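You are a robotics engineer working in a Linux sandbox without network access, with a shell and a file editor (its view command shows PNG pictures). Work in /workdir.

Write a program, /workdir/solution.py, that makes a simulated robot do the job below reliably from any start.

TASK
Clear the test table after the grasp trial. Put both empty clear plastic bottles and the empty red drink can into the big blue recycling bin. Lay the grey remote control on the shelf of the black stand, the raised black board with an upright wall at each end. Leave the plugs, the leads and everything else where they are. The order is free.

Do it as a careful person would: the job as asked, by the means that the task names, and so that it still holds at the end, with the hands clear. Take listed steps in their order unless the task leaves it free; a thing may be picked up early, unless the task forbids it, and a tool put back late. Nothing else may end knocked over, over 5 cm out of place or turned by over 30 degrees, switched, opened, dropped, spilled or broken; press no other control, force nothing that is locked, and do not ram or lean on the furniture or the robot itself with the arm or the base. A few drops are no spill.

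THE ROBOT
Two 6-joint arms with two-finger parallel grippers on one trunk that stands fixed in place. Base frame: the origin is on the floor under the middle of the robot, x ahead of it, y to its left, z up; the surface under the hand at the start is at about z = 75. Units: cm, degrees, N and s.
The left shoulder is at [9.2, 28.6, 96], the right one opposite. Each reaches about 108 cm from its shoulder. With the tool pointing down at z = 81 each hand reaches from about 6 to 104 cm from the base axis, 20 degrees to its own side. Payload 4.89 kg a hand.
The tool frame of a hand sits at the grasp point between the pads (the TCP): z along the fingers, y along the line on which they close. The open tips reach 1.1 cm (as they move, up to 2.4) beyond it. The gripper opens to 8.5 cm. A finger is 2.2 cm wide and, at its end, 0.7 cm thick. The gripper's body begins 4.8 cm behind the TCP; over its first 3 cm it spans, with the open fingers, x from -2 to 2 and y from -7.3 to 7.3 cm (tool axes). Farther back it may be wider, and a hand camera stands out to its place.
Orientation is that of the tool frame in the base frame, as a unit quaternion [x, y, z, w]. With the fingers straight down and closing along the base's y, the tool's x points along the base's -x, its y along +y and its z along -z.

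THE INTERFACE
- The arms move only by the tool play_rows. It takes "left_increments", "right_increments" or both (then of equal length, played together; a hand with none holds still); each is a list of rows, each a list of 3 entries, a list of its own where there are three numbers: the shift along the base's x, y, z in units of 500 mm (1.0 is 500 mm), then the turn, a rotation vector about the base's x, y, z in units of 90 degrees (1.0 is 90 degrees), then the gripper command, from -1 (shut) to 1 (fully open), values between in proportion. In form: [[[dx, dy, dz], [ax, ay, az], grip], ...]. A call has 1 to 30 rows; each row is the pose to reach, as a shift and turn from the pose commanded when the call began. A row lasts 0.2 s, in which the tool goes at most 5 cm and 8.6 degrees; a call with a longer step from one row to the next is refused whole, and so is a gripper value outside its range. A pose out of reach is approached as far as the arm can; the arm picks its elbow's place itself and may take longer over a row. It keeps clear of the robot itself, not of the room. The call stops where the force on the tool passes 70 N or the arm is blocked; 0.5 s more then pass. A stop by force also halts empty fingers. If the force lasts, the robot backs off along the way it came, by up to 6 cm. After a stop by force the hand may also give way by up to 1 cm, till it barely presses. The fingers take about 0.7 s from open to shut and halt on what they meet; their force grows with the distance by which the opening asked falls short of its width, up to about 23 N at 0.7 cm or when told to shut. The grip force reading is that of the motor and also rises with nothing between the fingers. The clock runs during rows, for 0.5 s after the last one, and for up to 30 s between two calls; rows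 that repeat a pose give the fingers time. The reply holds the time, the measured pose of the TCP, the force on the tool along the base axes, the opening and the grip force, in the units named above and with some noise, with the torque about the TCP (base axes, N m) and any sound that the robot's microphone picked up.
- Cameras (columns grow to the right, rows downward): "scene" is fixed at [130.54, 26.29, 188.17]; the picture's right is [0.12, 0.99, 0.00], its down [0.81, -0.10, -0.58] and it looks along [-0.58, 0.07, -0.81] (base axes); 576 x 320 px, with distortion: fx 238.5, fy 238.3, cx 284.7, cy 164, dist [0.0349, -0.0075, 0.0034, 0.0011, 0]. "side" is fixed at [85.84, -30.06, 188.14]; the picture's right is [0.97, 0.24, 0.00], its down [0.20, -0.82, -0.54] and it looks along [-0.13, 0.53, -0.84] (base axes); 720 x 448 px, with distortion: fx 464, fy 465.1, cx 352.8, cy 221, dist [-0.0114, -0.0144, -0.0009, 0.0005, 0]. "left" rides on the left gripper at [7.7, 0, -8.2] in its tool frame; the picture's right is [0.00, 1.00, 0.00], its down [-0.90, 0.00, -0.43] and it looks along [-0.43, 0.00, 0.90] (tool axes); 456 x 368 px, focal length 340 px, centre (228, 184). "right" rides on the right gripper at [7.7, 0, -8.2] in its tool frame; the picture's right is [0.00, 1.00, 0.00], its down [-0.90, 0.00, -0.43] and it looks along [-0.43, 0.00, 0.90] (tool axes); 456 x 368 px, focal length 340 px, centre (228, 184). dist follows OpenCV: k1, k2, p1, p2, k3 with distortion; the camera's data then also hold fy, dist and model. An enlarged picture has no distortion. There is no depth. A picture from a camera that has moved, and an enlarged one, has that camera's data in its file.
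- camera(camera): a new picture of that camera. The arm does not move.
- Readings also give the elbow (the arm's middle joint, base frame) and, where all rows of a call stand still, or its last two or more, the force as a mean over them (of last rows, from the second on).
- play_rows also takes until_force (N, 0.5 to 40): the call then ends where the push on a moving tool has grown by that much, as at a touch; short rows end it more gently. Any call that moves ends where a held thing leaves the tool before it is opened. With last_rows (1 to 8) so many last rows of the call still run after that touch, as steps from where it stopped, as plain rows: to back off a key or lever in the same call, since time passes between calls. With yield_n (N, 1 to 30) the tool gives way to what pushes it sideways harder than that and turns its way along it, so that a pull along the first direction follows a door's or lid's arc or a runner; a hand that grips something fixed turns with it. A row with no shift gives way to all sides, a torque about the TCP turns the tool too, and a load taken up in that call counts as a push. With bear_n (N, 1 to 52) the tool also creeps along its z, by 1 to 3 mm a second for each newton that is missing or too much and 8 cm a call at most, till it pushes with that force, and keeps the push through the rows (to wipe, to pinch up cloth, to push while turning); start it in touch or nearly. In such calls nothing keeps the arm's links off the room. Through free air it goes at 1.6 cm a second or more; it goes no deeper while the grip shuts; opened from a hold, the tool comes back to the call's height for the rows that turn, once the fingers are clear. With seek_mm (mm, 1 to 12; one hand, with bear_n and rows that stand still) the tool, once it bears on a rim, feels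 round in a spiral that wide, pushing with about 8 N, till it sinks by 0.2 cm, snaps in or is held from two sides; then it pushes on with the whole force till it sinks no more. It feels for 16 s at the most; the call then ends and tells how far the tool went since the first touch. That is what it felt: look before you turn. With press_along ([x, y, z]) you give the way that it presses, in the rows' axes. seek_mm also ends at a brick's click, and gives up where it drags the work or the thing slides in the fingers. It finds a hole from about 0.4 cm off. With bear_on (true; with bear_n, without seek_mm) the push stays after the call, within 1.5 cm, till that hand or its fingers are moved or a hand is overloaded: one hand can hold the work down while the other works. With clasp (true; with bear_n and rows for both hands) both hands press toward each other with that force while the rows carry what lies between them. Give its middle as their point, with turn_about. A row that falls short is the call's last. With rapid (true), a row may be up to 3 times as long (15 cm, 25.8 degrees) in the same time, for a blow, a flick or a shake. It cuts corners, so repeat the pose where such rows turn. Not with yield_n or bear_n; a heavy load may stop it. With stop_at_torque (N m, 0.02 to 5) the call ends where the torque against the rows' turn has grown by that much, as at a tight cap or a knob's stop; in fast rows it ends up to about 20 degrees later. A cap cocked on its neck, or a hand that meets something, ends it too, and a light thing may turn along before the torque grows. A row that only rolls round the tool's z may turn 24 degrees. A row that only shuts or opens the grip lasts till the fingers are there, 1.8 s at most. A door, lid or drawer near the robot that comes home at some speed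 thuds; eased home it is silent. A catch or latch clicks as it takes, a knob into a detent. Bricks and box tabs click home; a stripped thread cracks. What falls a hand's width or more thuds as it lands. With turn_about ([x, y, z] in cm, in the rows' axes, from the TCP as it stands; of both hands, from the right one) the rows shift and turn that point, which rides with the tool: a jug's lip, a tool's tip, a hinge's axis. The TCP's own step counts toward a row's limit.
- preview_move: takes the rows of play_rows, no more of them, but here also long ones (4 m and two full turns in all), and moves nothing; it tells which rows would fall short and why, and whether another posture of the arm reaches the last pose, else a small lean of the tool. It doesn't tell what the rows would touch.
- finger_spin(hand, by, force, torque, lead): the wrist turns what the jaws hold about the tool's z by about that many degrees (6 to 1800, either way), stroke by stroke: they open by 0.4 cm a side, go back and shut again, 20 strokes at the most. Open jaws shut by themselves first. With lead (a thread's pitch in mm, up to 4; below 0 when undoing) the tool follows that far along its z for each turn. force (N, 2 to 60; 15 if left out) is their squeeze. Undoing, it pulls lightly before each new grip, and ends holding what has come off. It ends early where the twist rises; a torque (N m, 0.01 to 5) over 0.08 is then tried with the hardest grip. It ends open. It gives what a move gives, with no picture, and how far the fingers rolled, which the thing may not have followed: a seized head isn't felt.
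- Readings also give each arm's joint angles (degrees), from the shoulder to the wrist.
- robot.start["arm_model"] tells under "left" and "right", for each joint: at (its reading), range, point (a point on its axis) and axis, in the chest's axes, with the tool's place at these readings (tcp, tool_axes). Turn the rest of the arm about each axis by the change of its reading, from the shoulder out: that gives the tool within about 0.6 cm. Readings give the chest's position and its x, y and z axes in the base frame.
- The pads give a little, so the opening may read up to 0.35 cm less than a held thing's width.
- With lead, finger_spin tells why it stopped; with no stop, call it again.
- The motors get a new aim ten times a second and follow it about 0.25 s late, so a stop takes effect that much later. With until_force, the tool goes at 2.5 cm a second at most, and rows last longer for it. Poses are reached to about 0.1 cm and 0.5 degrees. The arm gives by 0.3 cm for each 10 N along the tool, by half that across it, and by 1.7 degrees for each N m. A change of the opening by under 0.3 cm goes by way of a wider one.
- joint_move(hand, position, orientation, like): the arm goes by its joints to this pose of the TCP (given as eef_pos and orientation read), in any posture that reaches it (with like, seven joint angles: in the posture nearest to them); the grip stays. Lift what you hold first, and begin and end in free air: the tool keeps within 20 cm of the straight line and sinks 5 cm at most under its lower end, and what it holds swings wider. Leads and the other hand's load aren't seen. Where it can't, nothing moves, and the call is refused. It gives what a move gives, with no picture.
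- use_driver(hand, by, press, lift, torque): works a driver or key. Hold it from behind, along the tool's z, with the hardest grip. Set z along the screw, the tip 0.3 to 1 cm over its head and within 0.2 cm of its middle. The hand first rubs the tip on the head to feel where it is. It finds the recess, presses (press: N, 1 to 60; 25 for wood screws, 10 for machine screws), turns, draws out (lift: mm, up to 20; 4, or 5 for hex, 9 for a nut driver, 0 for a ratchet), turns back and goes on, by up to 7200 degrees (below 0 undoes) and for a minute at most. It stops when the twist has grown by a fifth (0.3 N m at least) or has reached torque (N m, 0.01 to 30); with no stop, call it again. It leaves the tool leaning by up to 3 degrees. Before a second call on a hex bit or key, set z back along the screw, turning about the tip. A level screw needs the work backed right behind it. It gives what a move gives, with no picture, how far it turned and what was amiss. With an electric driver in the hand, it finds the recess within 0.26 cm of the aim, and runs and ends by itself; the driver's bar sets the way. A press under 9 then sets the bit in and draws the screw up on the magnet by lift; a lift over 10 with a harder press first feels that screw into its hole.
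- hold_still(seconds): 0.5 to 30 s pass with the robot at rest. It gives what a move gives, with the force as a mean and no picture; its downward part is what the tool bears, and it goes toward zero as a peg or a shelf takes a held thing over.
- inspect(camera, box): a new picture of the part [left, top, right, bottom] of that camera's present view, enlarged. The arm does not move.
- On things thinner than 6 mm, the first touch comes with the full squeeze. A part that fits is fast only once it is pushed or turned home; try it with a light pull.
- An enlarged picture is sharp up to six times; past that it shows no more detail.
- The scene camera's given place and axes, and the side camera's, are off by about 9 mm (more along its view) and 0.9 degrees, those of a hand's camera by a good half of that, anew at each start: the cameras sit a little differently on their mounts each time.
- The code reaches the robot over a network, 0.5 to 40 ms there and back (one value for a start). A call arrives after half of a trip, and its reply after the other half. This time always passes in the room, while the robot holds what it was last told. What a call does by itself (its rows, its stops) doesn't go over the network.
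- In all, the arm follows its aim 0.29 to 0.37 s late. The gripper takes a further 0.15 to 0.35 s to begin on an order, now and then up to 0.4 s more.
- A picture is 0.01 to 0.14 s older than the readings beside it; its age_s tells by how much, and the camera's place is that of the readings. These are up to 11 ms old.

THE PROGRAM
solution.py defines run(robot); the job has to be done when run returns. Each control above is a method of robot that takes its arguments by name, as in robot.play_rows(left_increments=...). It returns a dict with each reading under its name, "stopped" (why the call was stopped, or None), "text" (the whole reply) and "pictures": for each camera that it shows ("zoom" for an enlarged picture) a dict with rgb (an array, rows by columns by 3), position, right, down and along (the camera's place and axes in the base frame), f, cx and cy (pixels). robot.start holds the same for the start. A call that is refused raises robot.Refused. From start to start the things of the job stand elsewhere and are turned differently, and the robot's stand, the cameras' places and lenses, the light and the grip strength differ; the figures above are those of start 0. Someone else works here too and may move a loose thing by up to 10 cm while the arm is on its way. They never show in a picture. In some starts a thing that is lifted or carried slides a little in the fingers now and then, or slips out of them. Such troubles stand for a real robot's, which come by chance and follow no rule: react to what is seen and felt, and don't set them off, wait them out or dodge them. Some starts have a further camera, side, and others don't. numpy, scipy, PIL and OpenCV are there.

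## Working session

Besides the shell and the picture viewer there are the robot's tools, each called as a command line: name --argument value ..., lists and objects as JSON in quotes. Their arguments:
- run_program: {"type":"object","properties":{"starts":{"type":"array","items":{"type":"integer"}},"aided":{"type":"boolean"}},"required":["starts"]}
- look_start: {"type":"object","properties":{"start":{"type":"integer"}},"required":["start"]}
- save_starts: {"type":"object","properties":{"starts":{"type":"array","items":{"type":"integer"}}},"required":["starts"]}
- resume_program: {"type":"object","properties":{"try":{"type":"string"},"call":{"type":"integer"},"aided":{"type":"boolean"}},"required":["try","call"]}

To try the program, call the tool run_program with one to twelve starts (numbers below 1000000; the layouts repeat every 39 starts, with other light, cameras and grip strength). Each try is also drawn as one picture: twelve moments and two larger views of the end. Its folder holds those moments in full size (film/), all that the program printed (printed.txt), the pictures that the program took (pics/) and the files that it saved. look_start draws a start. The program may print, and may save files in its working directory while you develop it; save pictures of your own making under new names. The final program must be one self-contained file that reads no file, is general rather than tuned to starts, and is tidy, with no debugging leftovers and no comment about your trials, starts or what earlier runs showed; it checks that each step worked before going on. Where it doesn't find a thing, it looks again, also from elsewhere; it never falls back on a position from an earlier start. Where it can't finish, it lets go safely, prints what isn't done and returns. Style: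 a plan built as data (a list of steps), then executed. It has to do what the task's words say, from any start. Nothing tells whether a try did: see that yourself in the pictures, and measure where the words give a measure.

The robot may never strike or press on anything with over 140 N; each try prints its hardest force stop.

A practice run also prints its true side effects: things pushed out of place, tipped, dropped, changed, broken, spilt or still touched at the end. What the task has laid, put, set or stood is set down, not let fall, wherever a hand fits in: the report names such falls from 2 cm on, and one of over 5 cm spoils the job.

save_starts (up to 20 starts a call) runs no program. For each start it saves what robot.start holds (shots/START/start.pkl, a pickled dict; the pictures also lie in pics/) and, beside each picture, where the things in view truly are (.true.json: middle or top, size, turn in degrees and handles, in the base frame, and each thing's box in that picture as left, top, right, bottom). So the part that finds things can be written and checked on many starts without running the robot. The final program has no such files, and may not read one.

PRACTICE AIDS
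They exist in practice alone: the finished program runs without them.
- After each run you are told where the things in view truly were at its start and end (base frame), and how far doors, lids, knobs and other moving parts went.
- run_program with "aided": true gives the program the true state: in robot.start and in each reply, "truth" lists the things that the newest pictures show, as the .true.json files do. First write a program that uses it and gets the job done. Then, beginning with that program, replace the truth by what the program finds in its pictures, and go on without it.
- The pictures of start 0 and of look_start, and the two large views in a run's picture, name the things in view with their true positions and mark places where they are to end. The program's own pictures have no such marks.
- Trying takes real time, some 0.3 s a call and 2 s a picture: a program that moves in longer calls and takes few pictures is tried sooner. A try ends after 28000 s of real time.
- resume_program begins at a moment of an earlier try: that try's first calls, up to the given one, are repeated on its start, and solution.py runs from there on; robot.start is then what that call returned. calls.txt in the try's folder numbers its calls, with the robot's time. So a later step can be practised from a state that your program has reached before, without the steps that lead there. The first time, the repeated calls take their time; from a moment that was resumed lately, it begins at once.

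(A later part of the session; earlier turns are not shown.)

```bash
cd /workdir; cat > /tmp/summ2.py <<'E'
import pickle,json,glob,os
import numpy as np
for s in sorted(int(x) for x in os.listdir('shots')):
    st=pickle.load(open(f'shots/{s}/start.pkl','rb'))
    th={}
    for f in glob.glob(f'shots/{s}/pics/*true.json'):
        for t in json.load(open(f))['things']:
            th[(t['name'],tuple(t.get('centre',t.get('top'))))]=t
    d={}
    for k in sorted(th): d.setdefault(k[0],[]).append(th[k])
    sh=d['black stand shelf'][0]['top']
    P=st['pictures']
    print(s,'shelf',sh[:2],d['black stand shelf'][0]['yaw'],'can',d['drink can'][0]['centre'][:2],d['drink can'][0]['tilt'],'bin',d['recycling bin'][0]['centre'][:2],'rem',d['remote control'][0]['centre'][:2],d['remote control'][0]['yaw'],'bot',[(b['centre'][:2],b['yaw']) for b in d['water bottle']], 'sc',P['scene']['position'].round(0),'side' in P and P['side']['position'].round(0))
E
python3 /tmp/summ2.py
```

```text
0 shelf [96.8, 54.8] -90.0 can [34.5, 53.1] 0 bin [35.0, 28.8] rem [101.9, 8.6] -132.0 bot [([69.4, 5.1], -121.0), ([83.1, 20.3], -21.0)] sc [131.  26. 188.] [ 86. -30. 188.]
1 shelf [96.8, 14.8] -90.0 can [61.3, 21.8] 0 bin [31.2, 0.8] rem [106.9, -31.2] -103.0 bot [([69.4, -34.9], -121.0), ([83.1, -19.7], -21.0)] sc [ 92. -63. 194.] [ 89.  71. 223.]
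3 shelf [96.8, 14.8] -90.0 can [65.4, 24.2] 0 bin [31.9, 3.8] rem [101.8, -27.5] 84.0 bot [([69.4, -34.9], -121.0), ([83.1, -19.7], -21.0)] sc [ 77. -85. 179.] [ 81.  69. 179.]
4 shelf [96.8, 14.8] -90.0 can [29.0, 35.4] 0 bin [33.3, -5.3] rem [98.9, -30.6] 88.0 bot [([69.4, -34.9], -121.0), ([83.1, -19.7], -21.0)] sc [ 65.  76. 189.] [141.  -5. 189.]
5 shelf [96.8, 14.8] -90.0 can [56.1, 21.3] 0 bin [32.1, -0.9] rem [105.4, -31.1] 73.0 bot [([69.4, -34.9], -121.0), ([83.1, -19.7], -21.0)] sc [164.  98. 216.] [ 99. -86. 171.]
6 shelf [96.8, 54.8] -90.0 can [24.4, 56.7] 0 bin [33.1, 28.5] rem [101.2, 11.7] 38.0 bot [([69.4, 5.1], -121.0), ([83.1, 20.3], -21.0)] sc [113.  76. 187.] [106. -21. 187.]
7 shelf [96.8, 54.8] -90.0 can [29.5, 72.1] 0 bin [35.1, 28.5] rem [105.7, 12.3] -78.0 bot [([69.4, 5.1], -121.0), ([83.1, 20.3], -21.0)] sc [144. 110. 196.] [-44.  84. 184.]
8 shelf [96.8, 14.8] -90.0 can [34.7, 35.2] 0 bin [30.5, -4.0] rem [103.2, -26.7] -117.0 bot [([69.4, -34.9], -121.0), ([83.1, -19.7], -21.0)] sc [127.  61. 169.] [ 98. -89. 163.]
9 shelf [96.8, 44.8] -90.0 can [25.4, 60.0] 0 bin [32.4, 28.3] rem [95.4, -8.0] 5.0 bot [([69.4, -4.9], -121.0), ([83.1, 10.3], -21.0)] sc [119.  58. 192.] [ 94. -32. 192.]
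10 shelf [96.8, 9.8] -90.0 can [61.6, 32.3] 0 bin [33.9, -8.5] rem [102.2, -37.8] 127.0 bot [([69.4, -39.9], -121.0), ([83.1, -24.7], -21.0)] sc [126.  47. 181.] [146. -12. 181.]
11 shelf [96.8, 9.8] -90.0 can [34.5, 19.7] 0 bin [31.1, -15.5] rem [98.0, -34.8] -111.0 bot [([69.4, -39.9], -121.0), ([83.1, -24.7], -21.0)] sc [120.  27. 190.] [ 52. -77. 191.]
12 shelf [96.8, 9.8] -90.0 can [54.8, 34.7] 0 bin [36.0, -4.7] rem [107.0, -31.8] -99.0 bot [([69.4, -39.9], -121.0), ([83.1, -24.7], -21.0)] sc [111.  90. 204.] [ 111. -130.  231.]
13 shelf [96.8, 14.8] -90.0 can [65.4, 12.1] 0 bin [31.7, -1.4] rem [98.3, -29.9] -93.0 bot [([69.4, -34.9], -121.0), ([83.1, -19.7], -21.0)] sc [  91. -109.  200.] [ 19. -85. 164.]
14 shelf [96.8, 14.8] -90.0 can [28.4, 25.6] 0 bin [31.1, -4.3] rem [100.7, -28.5] -66.0 bot [([69.4, -34.9], -121.0), ([83.1, -19.7], -21.0)] sc [136. -14. 190.] [ 69.  67. 190.]
15 shelf [96.8, 14.8] -90.0 can [51.5, 22.0] 0 bin [35.2, -25.0] rem [103.8, -31.5] -68.0 bot [([69.4, -34.9], -121.0), ([83.1, -19.7], -21.0)] sc [ 85. -66. 192.] [ 68.  54. 192.]
16 shelf [96.8, 54.8] -90.0 can [34.8, 59.5] 0 bin [31.4, 30.3] rem [104.8, 12.4] 107.0 bot [([69.4, 5.1], -121.0), ([83.1, 20.3], -21.0)] sc [-11.  76. 164.] [-101.  129.  234.]
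17 shelf [96.8, 54.8] -90.0 can [40.9, 80.6] 0 bin [36.1, 59.1] rem [104.7, 9.1] -122.0 bot [([69.4, 5.1], -121.0), ([83.1, 20.3], -21.0)] sc [-50.  80. 178.] [-44. 139. 212.]
18 shelf [96.8, 14.8] -90.0 can [35.1, 14.8] 0 bin [34.8, -3.2] rem [92.4, -36.6] -8.0 bot [([69.4, -34.9], -121.0), ([83.1, -19.7], -21.0)] sc [130.  32. 177.] [ 53.  68. 177.]
19 shelf [96.8, 14.8] -90.0 can [26.9, 28.1] 0 bin [31.0, 0.6] rem [99.6, -28.8] -82.0 bot [([69.4, -34.9], -121.0), ([83.1, -19.7], -21.0)] sc [121.  51. 183.] [-17. -80. 207.]
20 shelf [96.8, 14.8] -90.0 can [26.2, 19.7] 0 bin [32.7, -3.5] rem [102.2, -28.6] 7.0 bot [([69.4, -34.9], -121.0), ([83.1, -19.7], -21.0)] sc [120.  17. 196.] [ 93.  70. 225.]
21 shelf [96.7, -15.2] -90.0 can [47.8, 6.0] 0 bin [32.0, -48.9] rem [98.3, -60.9] 81.0 bot [([69.4, -64.9], -121.0), ([83.1, -49.7], -21.0)] sc [134.   5. 181.] [  69. -104.  181.]
22 shelf [96.8, 9.8] -90.0 can [35.6, 25.4] 0 bin [32.9, -1.8] rem [102.2, -31.3] 39.0 bot [([69.4, -39.9], -121.0), ([83.1, -24.7], -21.0)] sc [133. -30. 188.] [110.  47. 188.]
23 shelf [96.8, 14.8] -90.0 can [61.0, 35.0] 0 bin [34.4, -3.1] rem [102.0, -26.9] -50.0 bot [([69.4, -34.9], -121.0), ([83.1, -19.7], -21.0)] sc [135.  10. 186.] [ 81.  67. 185.]
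24 shelf [96.8, 14.8] -90.0 can [56.8, 33.3] 0 bin [32.4, 2.7] rem [102.9, -29.1] 108.0 bot [([69.4, -34.9], -121.0), ([83.1, -19.7], -21.0)] sc [125.  47. 178.] [170.  84. 226.]
25 shelf [96.8, 14.8] -90.0 can [55.1, 36.2] 0 bin [32.5, 1.2] rem [100.4, -31.3] 100.0 bot [([69.4, -34.9], -121.0), ([83.1, -19.7], -21.0)] sc [127.  16. 190.] [ 82. -65. 190.]
26 shelf [96.8, 14.8] -90.0 can [62.4, 14.1] 0 bin [35.4, -4.4] rem [98.6, -29.7] -89.0 bot [([69.4, -34.9], -121.0), ([83.1, -19.7], -21.0)] sc [ 87. -89. 168.] [ 77.  76. 167.]
27 shelf [96.7, -25.2] -90.0 can [48.3, -0.8] 0 bin [32.1, -57.5] rem [97.8, -71.6] 91.0 bot [([69.4, -74.9], -121.0), ([83.1, -59.7], -21.0)] sc [148. -28. 175.] [ 13. -98. 175.]
28 shelf [96.8, 14.8] -90.0 can [42.9, 13.2] 0 bin [29.2, -4.9] rem [99.2, -29.7] 75.0 bot [([69.4, -34.9], -121.0), ([83.1, -19.7], -21.0)] sc [110.  85. 203.] [113. -67. 179.]
29 shelf [96.8, 14.8] -90.0 can [54.9, 12.5] 0 bin [31.7, -5.4] rem [106.2, -31.3] 99.0 bot [([69.4, -34.9], -121.0), ([83.1, -19.7], -21.0)] sc [114. -68. 179.] [ 57. -86. 179.]
30 shelf [96.7, -25.2] -90.0 can [39.8, 1.3] 0 bin [31.5, -57.8] rem [101.2, -76.7] -176.0 bot [([69.4, -74.9], -121.0), ([83.1, -59.7], -21.0)] sc [121.  19. 190.] [  94. -105.  190.]
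31 shelf [96.8, 14.8] -90.0 can [46.8, 12.2] 0 bin [31.4, -5.9] rem [100.4, -28.5] 69.0 bot [([69.4, -34.9], -121.0), ([83.1, -19.7], -21.0)] sc [121. -63. 175.] [ 99.  82. 209.]
32 shelf [96.8, 14.8] -90.0 can [44.2, 32.5] 0 bin [31.8, 6.7] rem [102.1, -28.7] 22.0 bot [([69.4, -34.9], -121.0), ([83.1, -19.7], -21.0)] sc [ 80.  63. 188.] [ 75. -71. 188.]
33 shelf [96.8, 44.8] -90.0 can [62.8, 37.8] 0 bin [37.6, 50.8] rem [100.6, -0.6] 98.0 bot [([69.4, -4.9], -121.0), ([83.1, 10.3], -21.0)] sc [118. -36. 176.] [ 60. -55. 174.]
34 shelf [96.8, 9.8] -90.0 can [57.9, 10.7] 0 bin [30.2, -7.0] rem [103.1, -33.8] -121.0 bot [([69.4, -39.9], -121.0), ([83.1, -24.7], -21.0)] sc [ 82.  47. 193.] [ 70. -95. 221.]
36 shelf [96.8, 54.8] -90.0 can [60.8, 66.1] 0 bin [37.4, 56.7] rem [101.9, 8.6] -132.0 bot [([69.4, 5.1], -121.0), ([83.1, 20.3], -21.0)] sc [ 91. 109. 219.] [ 76. -48. 219.]
37 shelf [96.8, 14.8] -90.0 can [38.0, 25.0] 0 bin [31.1, -9.6] rem [98.8, -29.6] -80.0 bot [([69.4, -34.9], -121.0), ([83.1, -19.7], -21.0)] sc [118.  60. 166.] [ 72. -94. 166.]
38 shelf [96.8, 14.8] -90.0 can [35.6, 36.2] 0 bin [31.4, -10.0] rem [100.2, -31.3] 79.0 bot [([69.4, -34.9], -121.0), ([83.1, -19.7], -21.0)] sc [110.  42. 195.] [107. -48. 196.]
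```

View /workdir/shots/0/pics/000_side.png

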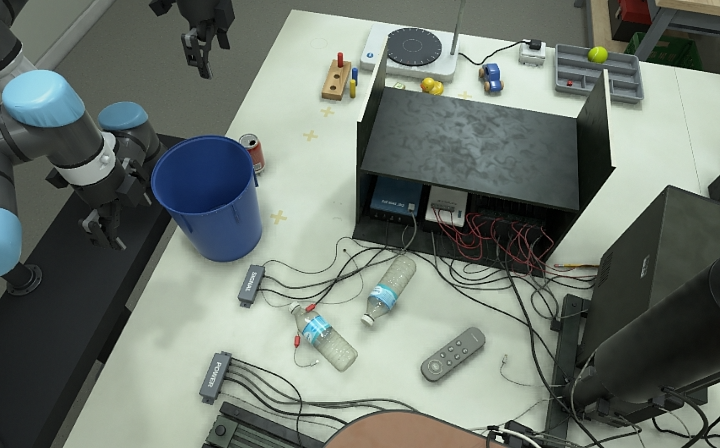

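```bash
cd /workdir; mkdir -p my; cat > /tmp/mont.py <<'E'
import sys,cv2,numpy as np
def mont(files,out,cols,w,h,labels=None):
    ims=[]
    for i,f in enumerate(files):
        im=cv2.imread(f) if isinstance(f,str) else f
        s=min(w/im.shape[1],h/im.shape[0]); im=cv2.resize(im,None,fx=s,fy=s,interpolation=cv2.INTER_AREA if s<1 else cv2.INTER_CUBIC)
        c=np.zeros((h,w,3),np.uint8); c[:min(h,im.shape[0]),:min(w,im.shape[1])]=im[:h,:w]
        if labels: cv2.putText(c,str(labels[i]),(4,18),0,0.6,(0,255,255),2)
        ims.append(c)
    while len(ims)%cols: ims.append(np.zeros((h,w,3),np.uint8))
    cv2.imwrite(out,np.vstack([np.hstack(ims[i:i+cols]) for i in range(0,len(ims),cols)]))
E
cp /tmp/mont.py my/mont.py; cd my; python3 -c "
from mont import *
S=[1,3,4,5,7,12,16,17,21,27,33,36]
mont([f'../shots/{s}/pics/000_scene.png' for s in S],'m_scene.png',3,640,400,S)
mont([f'../shots/{s}/pics/000_side.png' for s in S],'m_side.png',3,640,400,S)
import pickle,os
for s in sorted(map(int,os.listdir('../shots'))):
    P=pickle.load(open(f'../shots/{s}/start.pkl','rb'))['pictures']
    print(s,[(k,v['rgb'].shape[:2],v['f']) for k,v in P.items()])
"
```

```text
0 [('scene', (320, 576), 238.5), ('right', (368, 456), 340.4), ('left', (368, 456), 340.4), ('side', (448, 720), 464.0)]
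1 [('scene', (320, 576), 277.6), ('right', (368, 456), 340.4), ('left', (368, 456), 340.4), ('side', (448, 720), 601.7)]
3 [('scene', (320, 576), 325.0), ('right', (368, 456), 340.4), ('left', (368, 456), 340.4), ('side', (448, 720), 534.1)]
4 [('scene', (320, 576), 389.5), ('right', (368, 456), 340.4), ('left', (368, 456), 340.4), ('side', (448, 720), 423.7)]
5 [('scene', (320, 576), 436.2), ('right', (368, 456), 340.4), ('left', (368, 456), 340.4), ('side', (448, 720), 464.9)]
6 [('scene', (320, 576), 262.8), ('right', (368, 456), 340.4), ('left', (368, 456), 340.4), ('side', (448, 720), 406.8)]
7 [('scene', (320, 576), 436.2), ('right', (368, 456), 340.4), ('left', (368, 456), 340.4), ('side', (448, 720), 551.1)]
8 [('scene', (320, 576), 347.0), ('right', (368, 456), 340.4), ('left', (368, 456), 340.4), ('side', (448, 720), 475.0)]
9 [('scene', (320, 576), 249.8), ('right', (368, 456), 340.4), ('left', (368, 456), 340.4), ('side', (448, 720), 395.3)]
10 [('scene', (320, 576), 337.7), ('right', (368, 456), 340.4), ('left', (368, 456), 340.4), ('side', (448, 720), 384.3)]
11 [('scene', (320, 576), 253.2), ('right', (368, 456), 340.4), ('left', (368, 456), 340.4), ('side', (448, 720), 491.4)]
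12 [('scene', (320, 576), 436.2), ('right', (368, 456), 340.4), ('left', (368, 456), 340.4), ('side', (448, 720), 601.7)]
13 [('scene', (320, 576), 436.2), ('right', (368, 456), 340.4), ('left', (368, 456), 340.4), ('side', (448, 720), 510.4)]
14 [('scene', (320, 576), 257.9), ('right', (368, 456), 340.4), ('left', (368, 456), 340.4), ('side', (448, 720), 479.0)]
15 [('scene', (320, 576), 288.9), ('right', (368, 456), 340.4), ('left', (368, 456), 340.4), ('side', (448, 720), 511.0)]
16 [('scene', (320, 576), 315.7), ('right', (368, 456), 340.4), ('left', (368, 456), 340.4), ('side', (448, 720), 601.7)]
17 [('scene', (320, 576), 436.2), ('right', (368, 456), 340.4), ('left', (368, 456), 340.4), ('side', (448, 720), 601.7)]
18 [('scene', (320, 576), 333.0), ('right', (368, 456), 340.4), ('left', (368, 456), 340.4), ('side', (448, 720), 504.8)]
19 [('scene', (320, 576), 321.4), ('right', (368, 456), 340.4), ('left', (368, 456), 340.4), ('side', (448, 720), 601.7)]
20 [('scene', (320, 576), 238.4), ('right', (368, 456), 340.4), ('left', (368, 456), 340.4), ('side', (448, 720), 601.7)]
21 [('scene', (320, 576), 342.8), ('right', (368, 456), 340.4), ('left', (368, 456), 340.4), ('side', (448, 720), 411.4)]
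22 [('scene', (320, 576), 235.8), ('right', (368, 456), 340.4), ('left', (368, 456), 340.4), ('side', (448, 720), 463.2)]
23 [('scene', (320, 576), 278.6), ('right', (368, 456), 340.4), ('left', (368, 456), 340.4), ('side', (448, 720), 497.4)]
24 [('scene', (320, 576), 317.8), ('right', (368, 456), 340.4), ('left', (368, 456), 340.4), ('side', (448, 720), 601.7)]
25 [('scene', (320, 576), 236.5), ('right', (368, 456), 340.4), ('left', (368, 456), 340.4), ('side', (448, 720), 452.4)]
26 [('scene', (320, 576), 352.5), ('right', (368, 456), 340.4), ('left', (368, 456), 340.4), ('side', (448, 720), 488.7)]
27 [('scene', (320, 576), 326.8), ('right', (368, 456), 340.4), ('left', (368, 456), 340.4), ('side', (448, 720), 478.0)]
28 [('scene', (320, 576), 436.2), ('right', (368, 456), 340.4), ('left', (368, 456), 340.4), ('side', (448, 720), 380.3)]
29 [('scene', (320, 576), 265.5), ('right', (368, 456), 340.4), ('left', (368, 456), 340.4), ('side', (448, 720), 474.0)]
30 [('scene', (320, 576), 332.5), ('right', (368, 456), 340.4), ('left', (368, 456), 340.4), ('side', (448, 720), 381.6)]
31 [('scene', (320, 576), 262.1), ('right', (368, 456), 340.4), ('left', (368, 456), 340.4), ('side', (448, 720), 601.7)]
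32 [('scene', (320, 576), 368.9), ('right', (368, 456), 340.4), ('left', (368, 456), 340.4), ('side', (448, 720), 466.2)]
33 [('scene', (320, 576), 243.6), ('right', (368, 456), 340.4), ('left', (368, 456), 340.4), ('side', (448, 720), 451.0)]
34 [('scene', (320, 576), 391.2), ('right', (368, 456), 340.4), ('left', (368, 456), 340.4), ('side', (448, 720), 601.7)]
36 [('scene', (320, 576), 436.2), ('right', (368, 456), 340.4), ('left', (368, 456), 340.4), ('side', (448, 720), 562.9)]
37 [('scene', (320, 576), 342.8), ('right', (368, 456), 340.4), ('left', (368, 456), 340.4), ('side', (448, 720), 478.8)]
38 [('scene', (320, 576), 287.7), ('right', (368, 456), 340.4), ('left', (368, 456), 340.4), ('side', (448, 720), 400.6)]
```

View /workdir/my/m_scene.png

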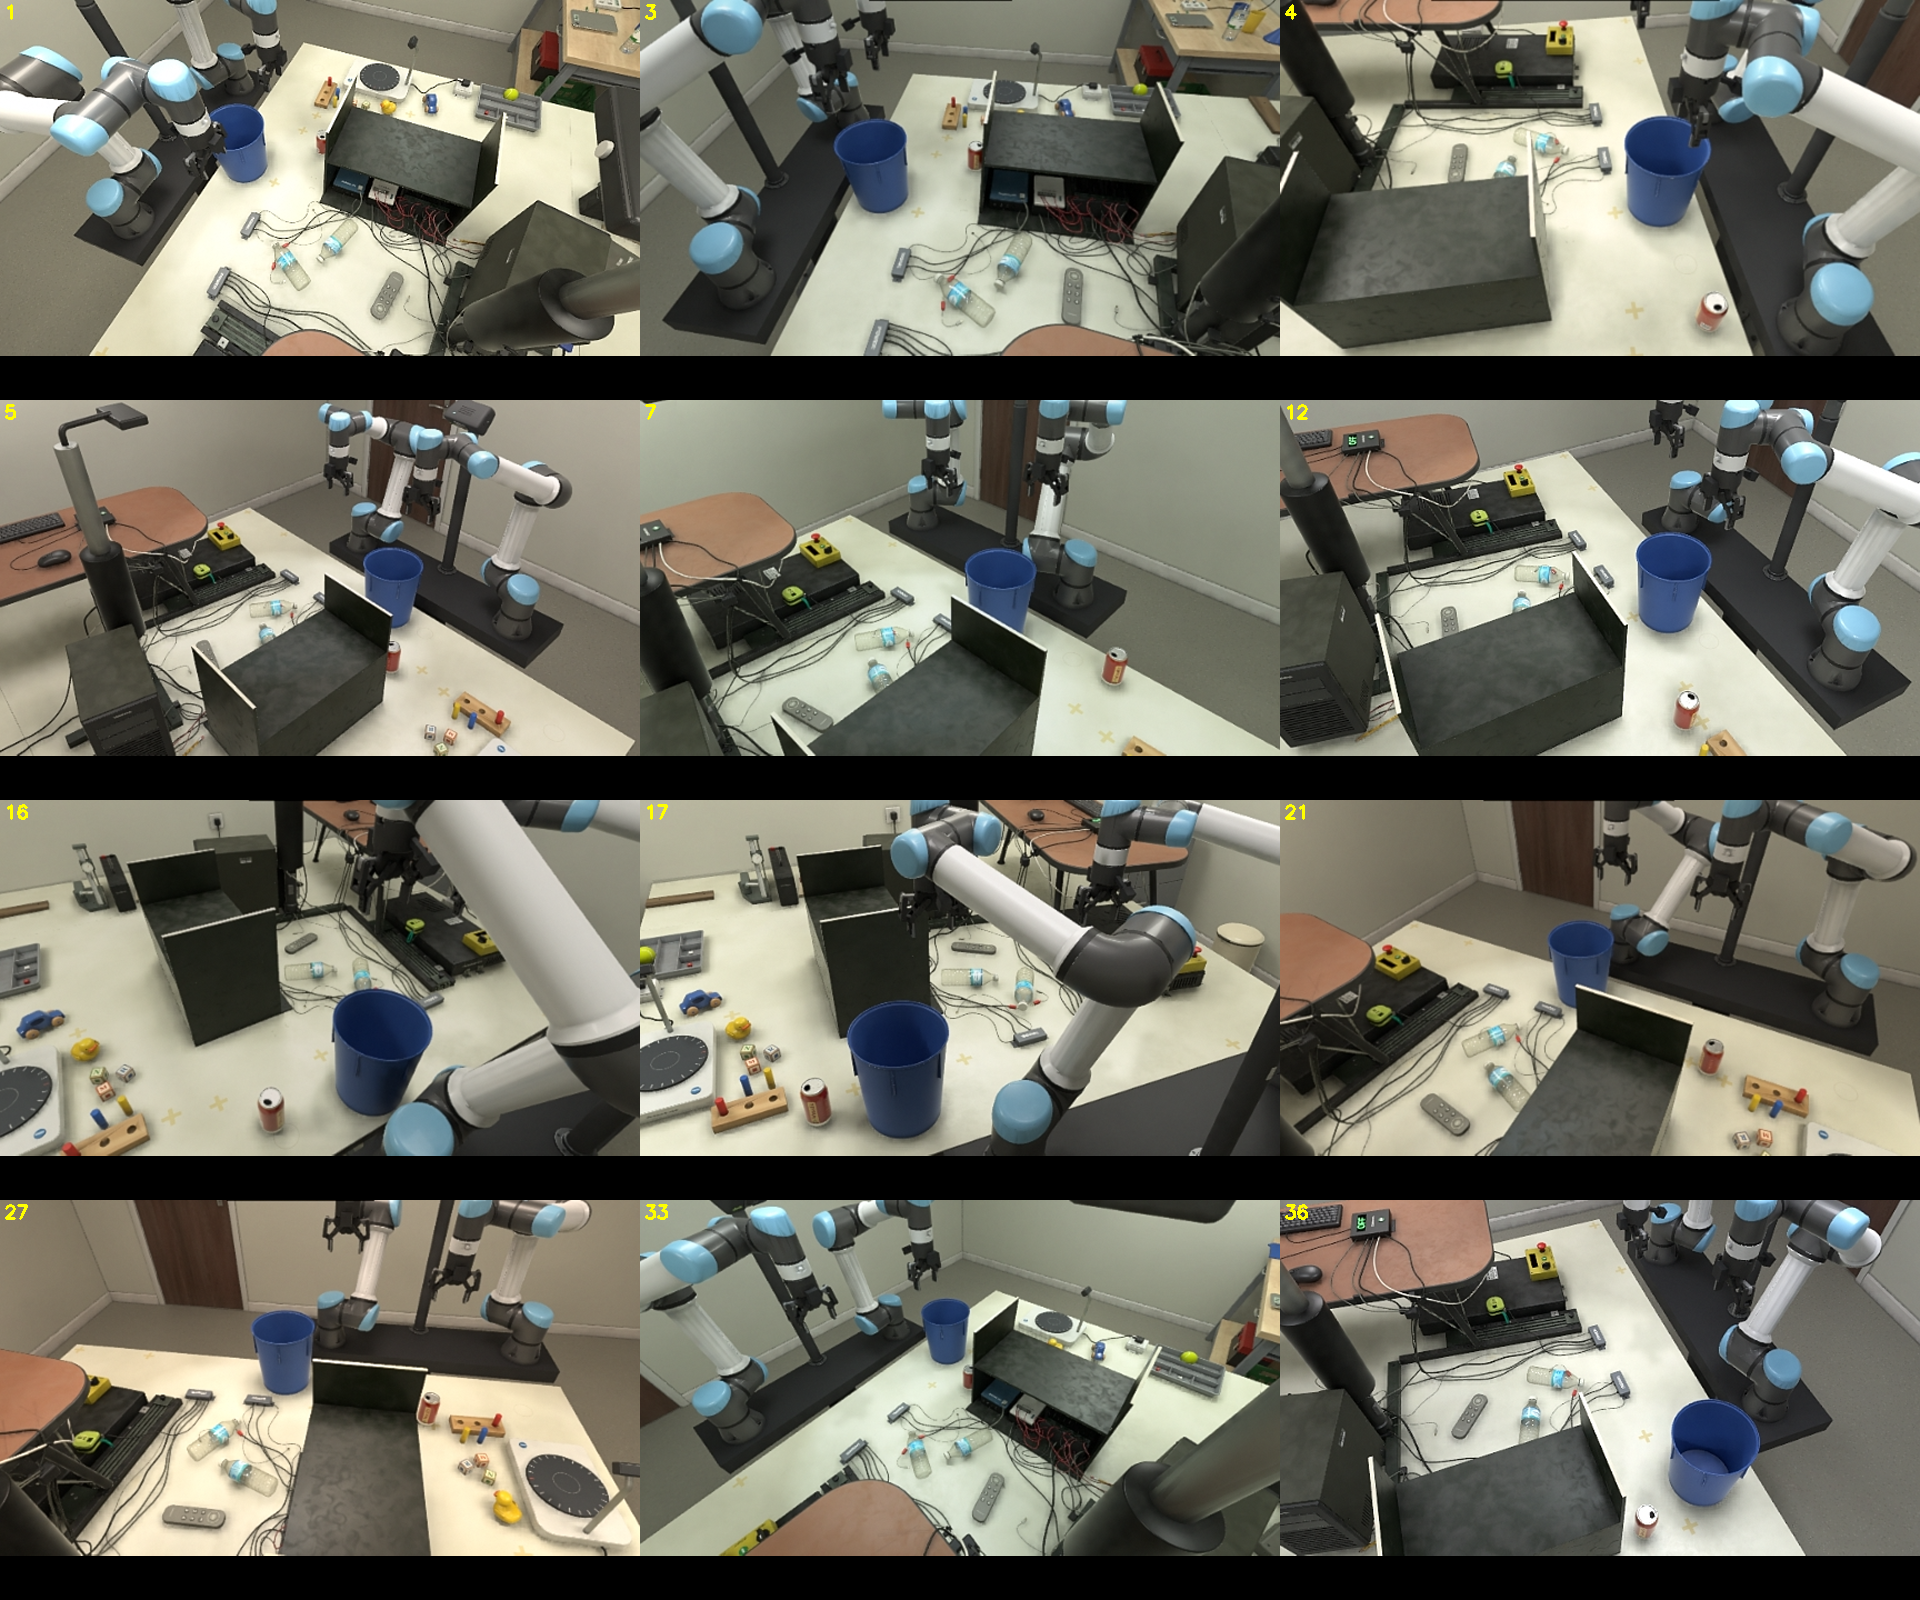

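View /workdir/my/m_side.png

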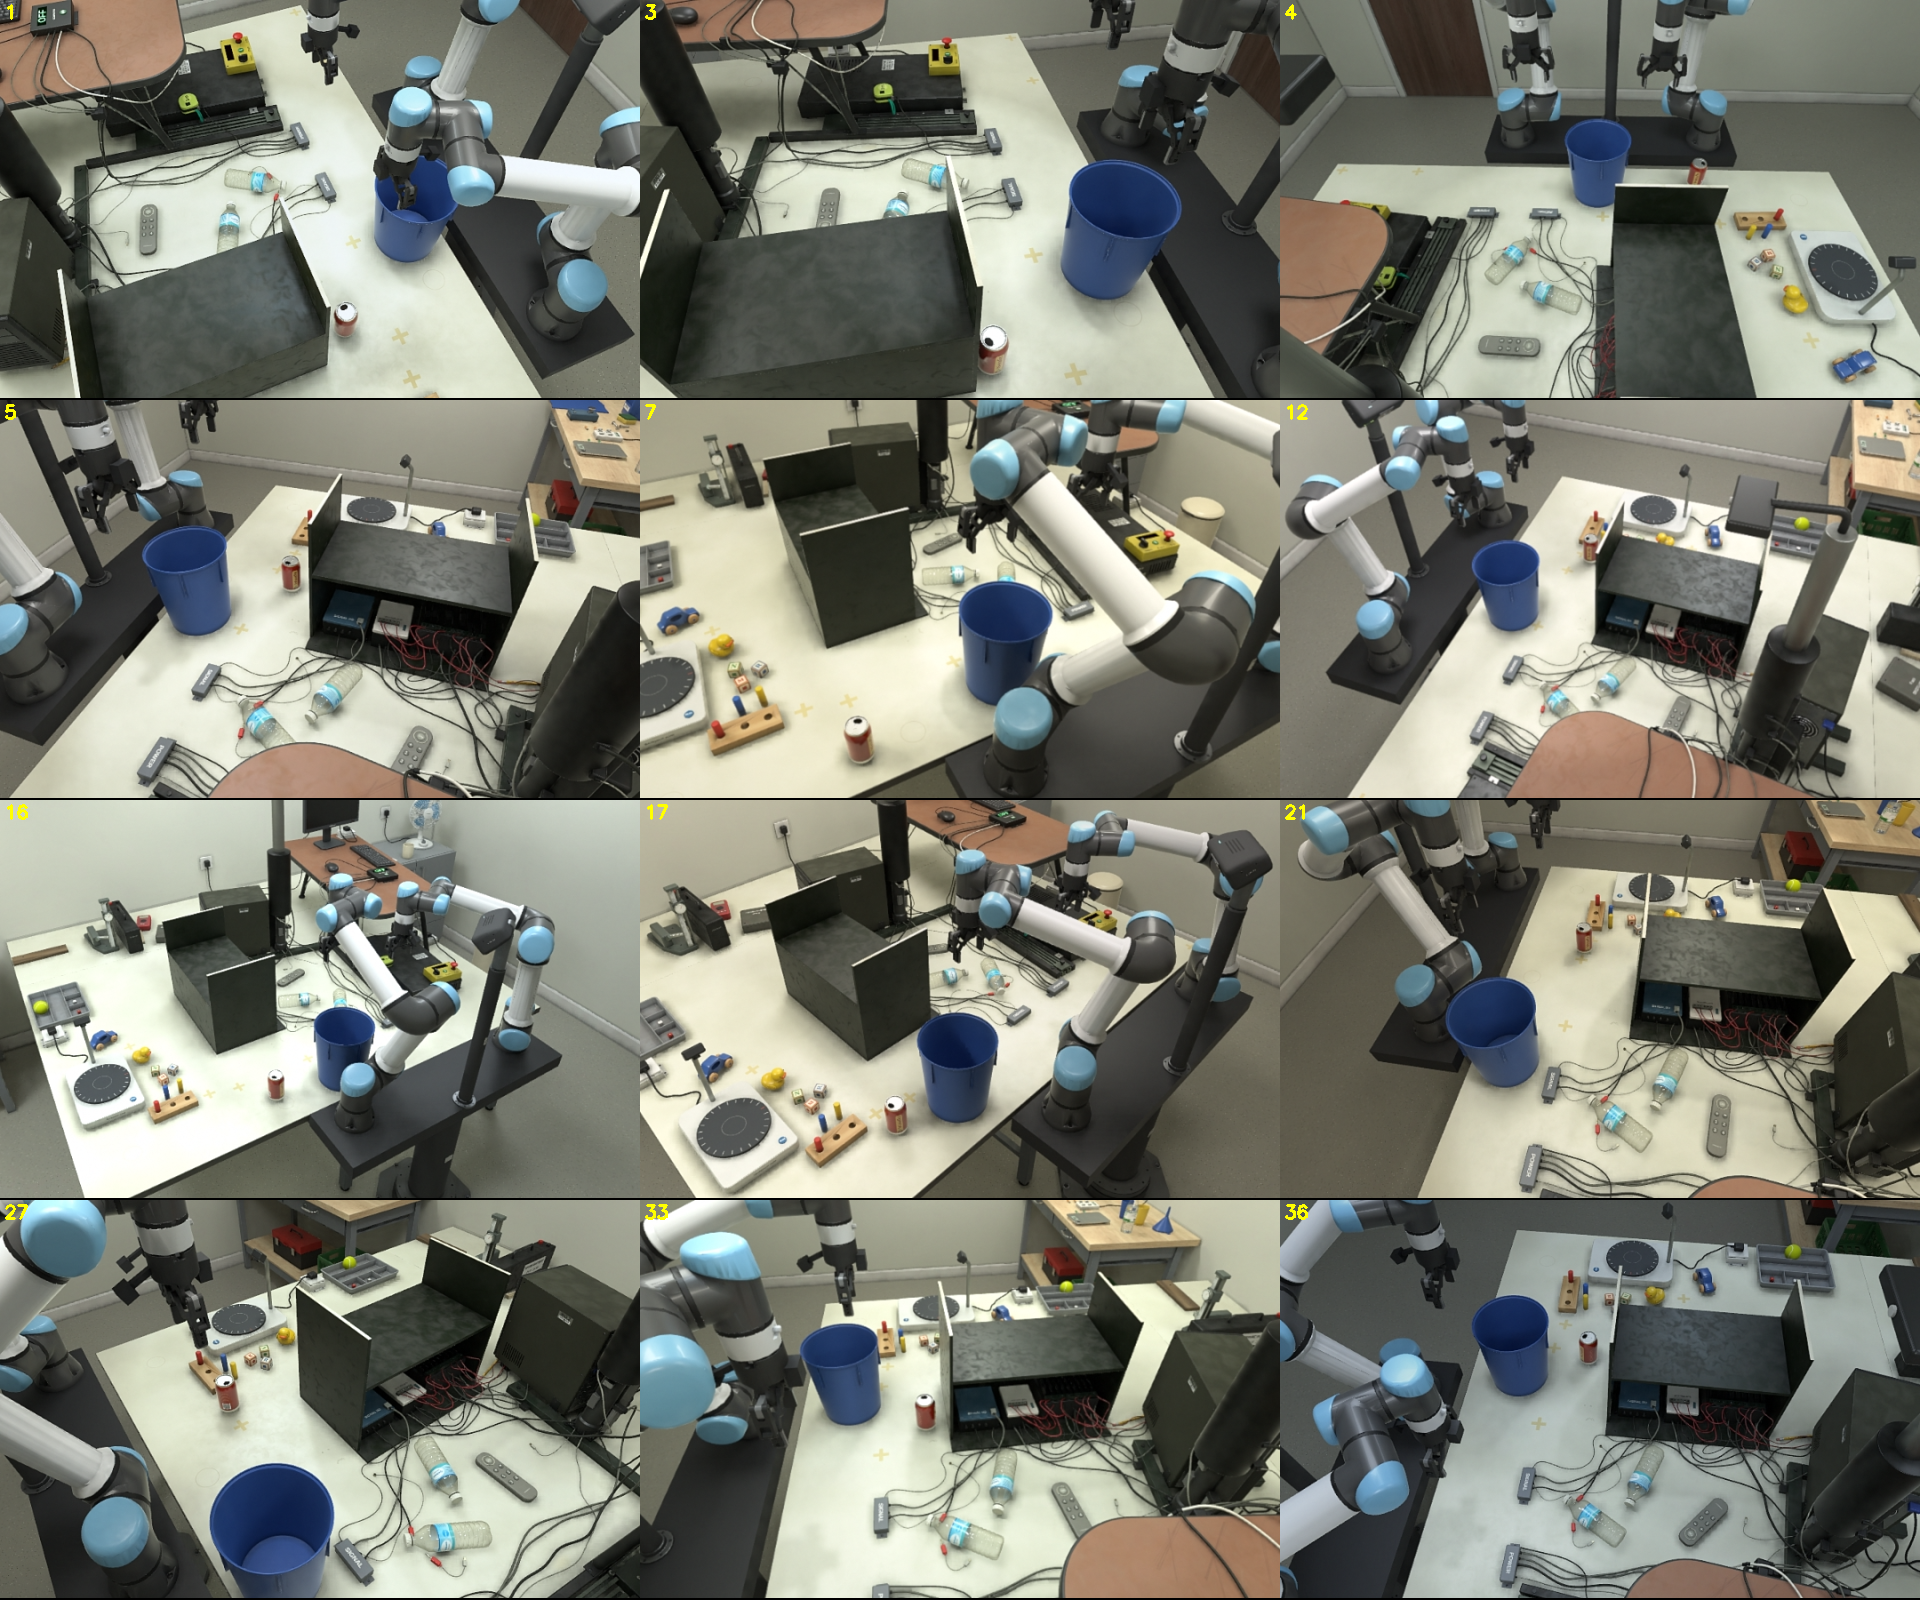

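```bash
cd /workdir/my; cat > data.py <<'E'
import pickle,json,glob,os,numpy as np,cv2
ROOT='/workdir/shots'
STARTS=sorted(map(int,os.listdir(ROOT)))
def load(s):
    st=pickle.load(open(f'{ROOT}/{s}/start.pkl','rb'))
    th={}
    for f in glob.glob(f'{ROOT}/{s}/pics/*true.json'):
        for t in json.load(open(f))['things']:
            th[(t['name'],tuple(t.get('centre',t.get('top'))))]=t
    d={}
    for k in sorted(th): d.setdefault(k[0],[]).append(th[k])
    return st,d
def proj(c,P):
    P=np.asarray(P,float); d=P-np.asarray(c['position'])
    z=d@np.asarray(c['along']); x=d@np.asarray(c['right'])/z; y=d@np.asarray(c['down'])/z
    if 'dist' in c:
        k1,k2,p1,p2,k3=c['dist']; r2=np.minimum(x*x+y*y,2.5); g=1+k1*r2+k2*r2**2+k3*r2**3
        x,y=x*g+2*p1*x*y+p2*(r2+2*x*x),y*g+p1*(r2+2*y*y)+2*p2*x*y
    return np.stack([c['cx']+c['f']*x,c['cy']+c.get('fy',c['f'])*y],-1),z
def ray(c,uv):
    K=np.array([[c['f'],0,c['cx']],[0,c.get('fy',c['f']),c['cy']],[0,0,1]])
    x,y=cv2.undistortPoints(np.array([[uv]],float),K,np.array(c.get('dist',np.zeros(5)),float))[0,0]
    d=np.asarray(c['along'])+x*np.asarray(c['right'])+y*np.asarray(c['down']); return d/np.linalg.norm(d)
def ortho(c,xs,ys,z):
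    X,Y=np.meshgrid(xs,ys,indexing='ij'); uv,dep=proj(c,np.stack([X,Y,np.full_like(X,z)],-1))
    h,w=c['rgb'].shape[:2]
    ok=(dep>0)&(uv[...,0]>0)&(uv[...,0]<w-1)&(uv[...,1]>0)&(uv[...,1]<h-1)
    return cv2.remap(c['rgb'],uv[...,0].astype('f4')-.5,uv[...,1].astype('f4')-.5,cv2.INTER_CUBIC),ok
E
cat > top.py <<'E'
from data import *
import sys
xs=np.arange(10,170,.2); ys=np.arange(-140,100,.2)
ims=[]
for s in STARTS:
    st,d=load(s); y0=d['black stand shelf'][0]['top'][1]
    for k in ('side',):
        im,ok=ortho(st['pictures'][k],xs,ys+y0,75)
        im=im.astype('f2'); im[~ok]=np.nan; ims.append(im)
ims=np.array(ims)
out=np.zeros(ims.shape[1:],np.uint8)
for i in range(0,len(xs),50):
    a=np.sort(ims[:,i:i+50].astype('f4'),0); n=(~np.isnan(a)).sum(0)
    out[i:i+50]=np.nan_to_num(np.take_along_axis(a,(n*.6).astype(int)[None].clip(0,len(a)-1),0)[0])
out=out[...,::-1].copy()
for x in range(10,170,10):
    cv2.line(out,(0,int((x-10)*5)),(1200,int((x-10)*5)),(0,0,255),1); cv2.putText(out,str(x),(0,int((x-10)*5)),0,.5,(0,255,255))
for y in range(-140,100,10):
    cv2.line(out,(int((y+140)*5),0),(int((y+140)*5),800),(0,0,255),1); cv2.putText(out,str(y),(int((y+140)*5),12),0,.45,(0,255,255))
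cv2.imwrite('top.png',out)
E
python3 top.py
```

```text
(no output)
```

View /workdir/my/top.png

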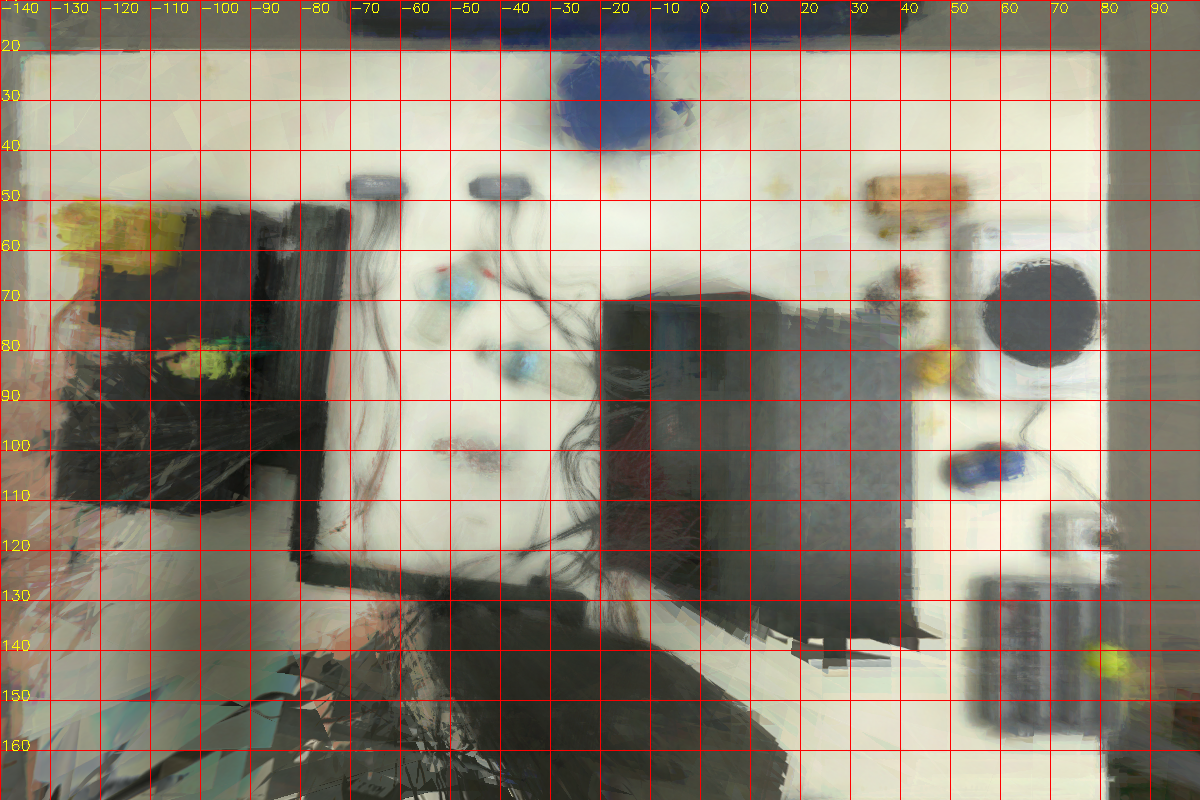

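```bash
cd /workdir/my; cat > sweep.py <<'E'
from data import *
import sys
D=[load(s) for s in STARTS]
def view(z,xs,ys,q=.5):
    ims=[]
    for st,d in D:
        y0=d['black stand shelf'][0]['top'][1]
        for k in ('side','scene'):
            im,ok=ortho(st['pictures'][k],xs,ys+y0,z)
            im=im.astype('f4'); im[~ok]=np.nan; ims.append(im)
    return np.array(ims)
xs=np.arange(50,170,.5); ys=np.arange(-140,-30,.5)
from mont import mont
outs=[];L=[]
import warnings; warnings.simplefilter('ignore')
for z in (100,104,108,112,116,120,124,128):
    a=view(z,xs,ys); m=np.nan_to_num(np.nanmean(a,0)).astype('u1')[...,::-1]
    m=cv2.resize(m,None,fx=2,fy=2)
    for x in range(50,170,10): cv2.putText(m,str(x),(0,int((x-50)*4)+4),0,.35,(0,255,255)); cv2.line(m,(0,(x-50)*4),(440,(x-50)*4),(0,0,0),1)
    for y in range(-140,-30,10): cv2.putText(m,str(y),(int((y+140)*4)-10,470),0,.35,(0,255,255)); cv2.line(m,((y+140)*4,0),((y+140)*4,480),(0,0,0),1)
    outs.append(m);L.append(z)
mont(outs,'sweep.png',4,440,480,L)
E
python3 sweep.py
```

```text
(no output)
```

View /workdir/my/sweep.png

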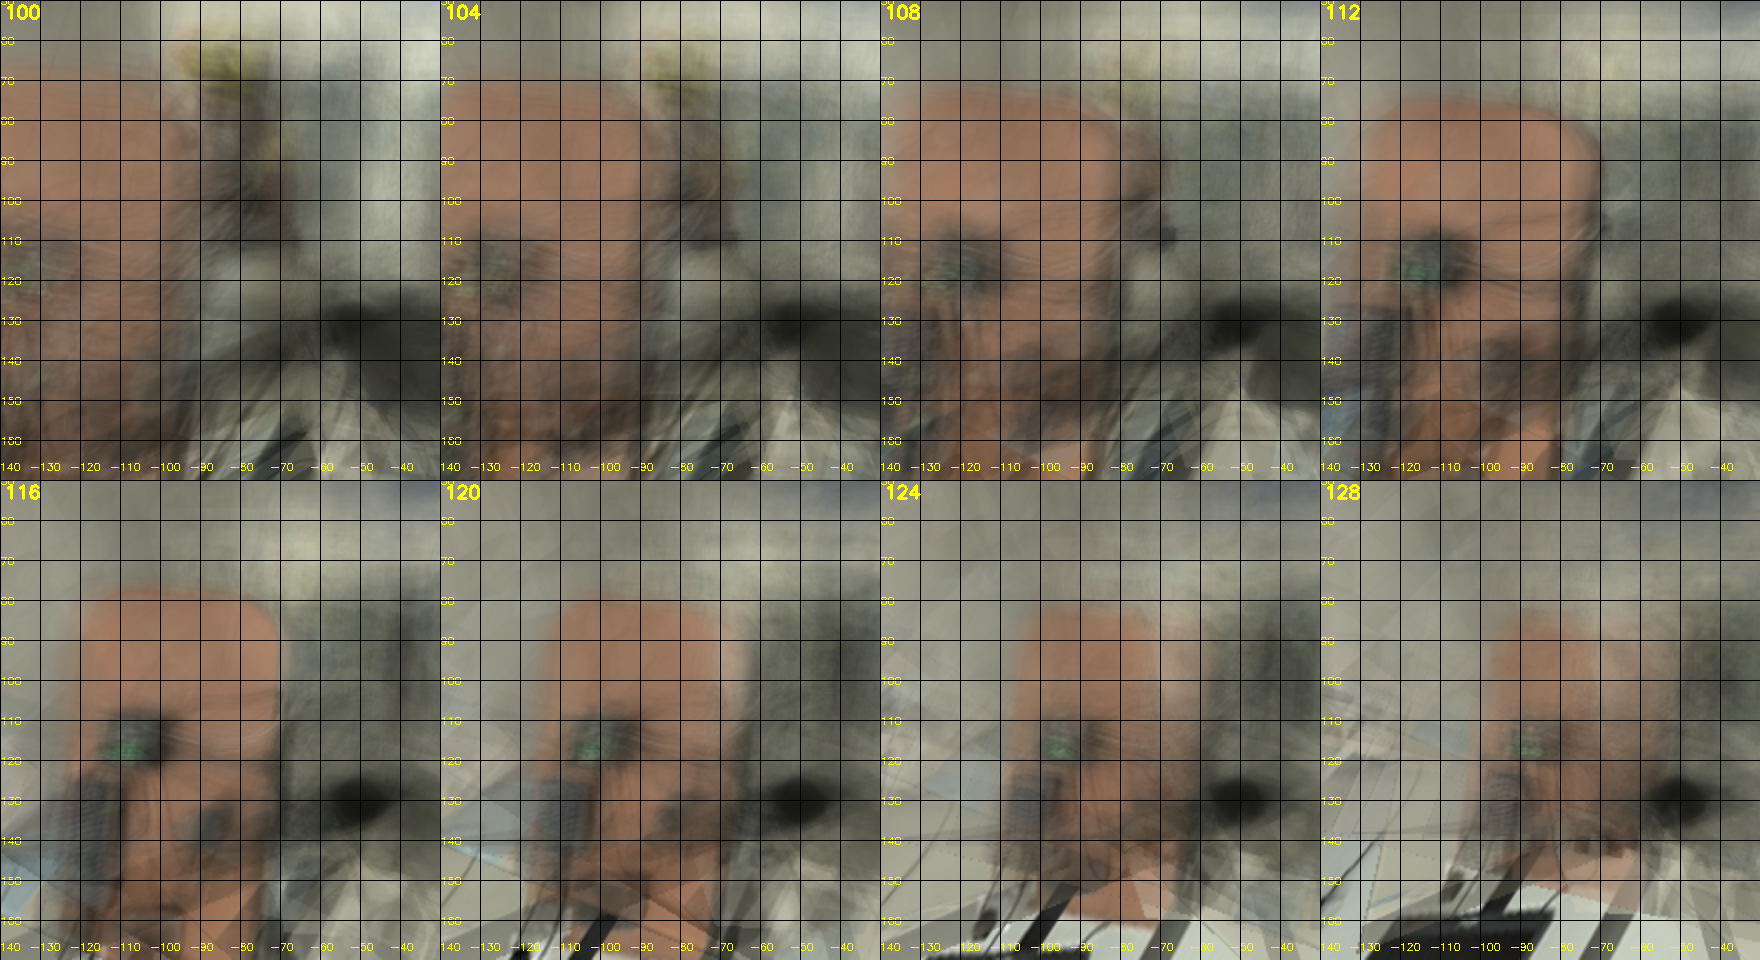

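```bash
cd /workdir/my; cat > wire.py <<'E'
from data import *
from mont import mont
import sys
BOX={'nearwall':(71.6,72.8,-13.5,13.5,75,113),'farwall':(120.8,122,-13.5,13.5,75,113),'shelf':(72.8,120.8,-13.5,13.5,99.5,100.6),'base':(71,122,-20,13.5,75,76),
'desk':(76,200,-125,-69,112,115),'pole':(124,136,-57,-45,75,135),'rig':(51,111,-130,-72,75,85),'pc':(132,175,-48,-25,75,112),'lamp':(105,125,-55,-42,168,174)}
def draw(s,k,sc=2):
    st,d=load(s); y0=d['black stand shelf'][0]['top'][1]; c=st['pictures'][k]
    im=cv2.resize(c['rgb'][...,::-1],None,fx=sc,fy=sc,interpolation=cv2.INTER_CUBIC)
    im=(255*(im/255.)**.7).astype('u1')
    for b in BOX.values():
        C=np.array([[b[i],b[2+j]+y0,b[4+l]] for i in (0,1) for j in (0,1) for l in (0,1)])
        for a in range(8):
            for m in (1,2,4):
                if not a&m:
                    P=np.linspace(C[a],C[a|m],12); uv,z=proj(c,P)
                    if (z>5).all(): cv2.polylines(im,[(uv*sc).astype('i4')],False,(0,255,0),1,cv2.LINE_AA)
    return im
if __name__=='__main__':
    L=[(12,'side'),(5,'scene'),(16,'side'),(27,'side')]
    mont([draw(*a) for a in L],'wire.png',2,1000,622,L)
E
python3 wire.py
```

```text
(no output)
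```

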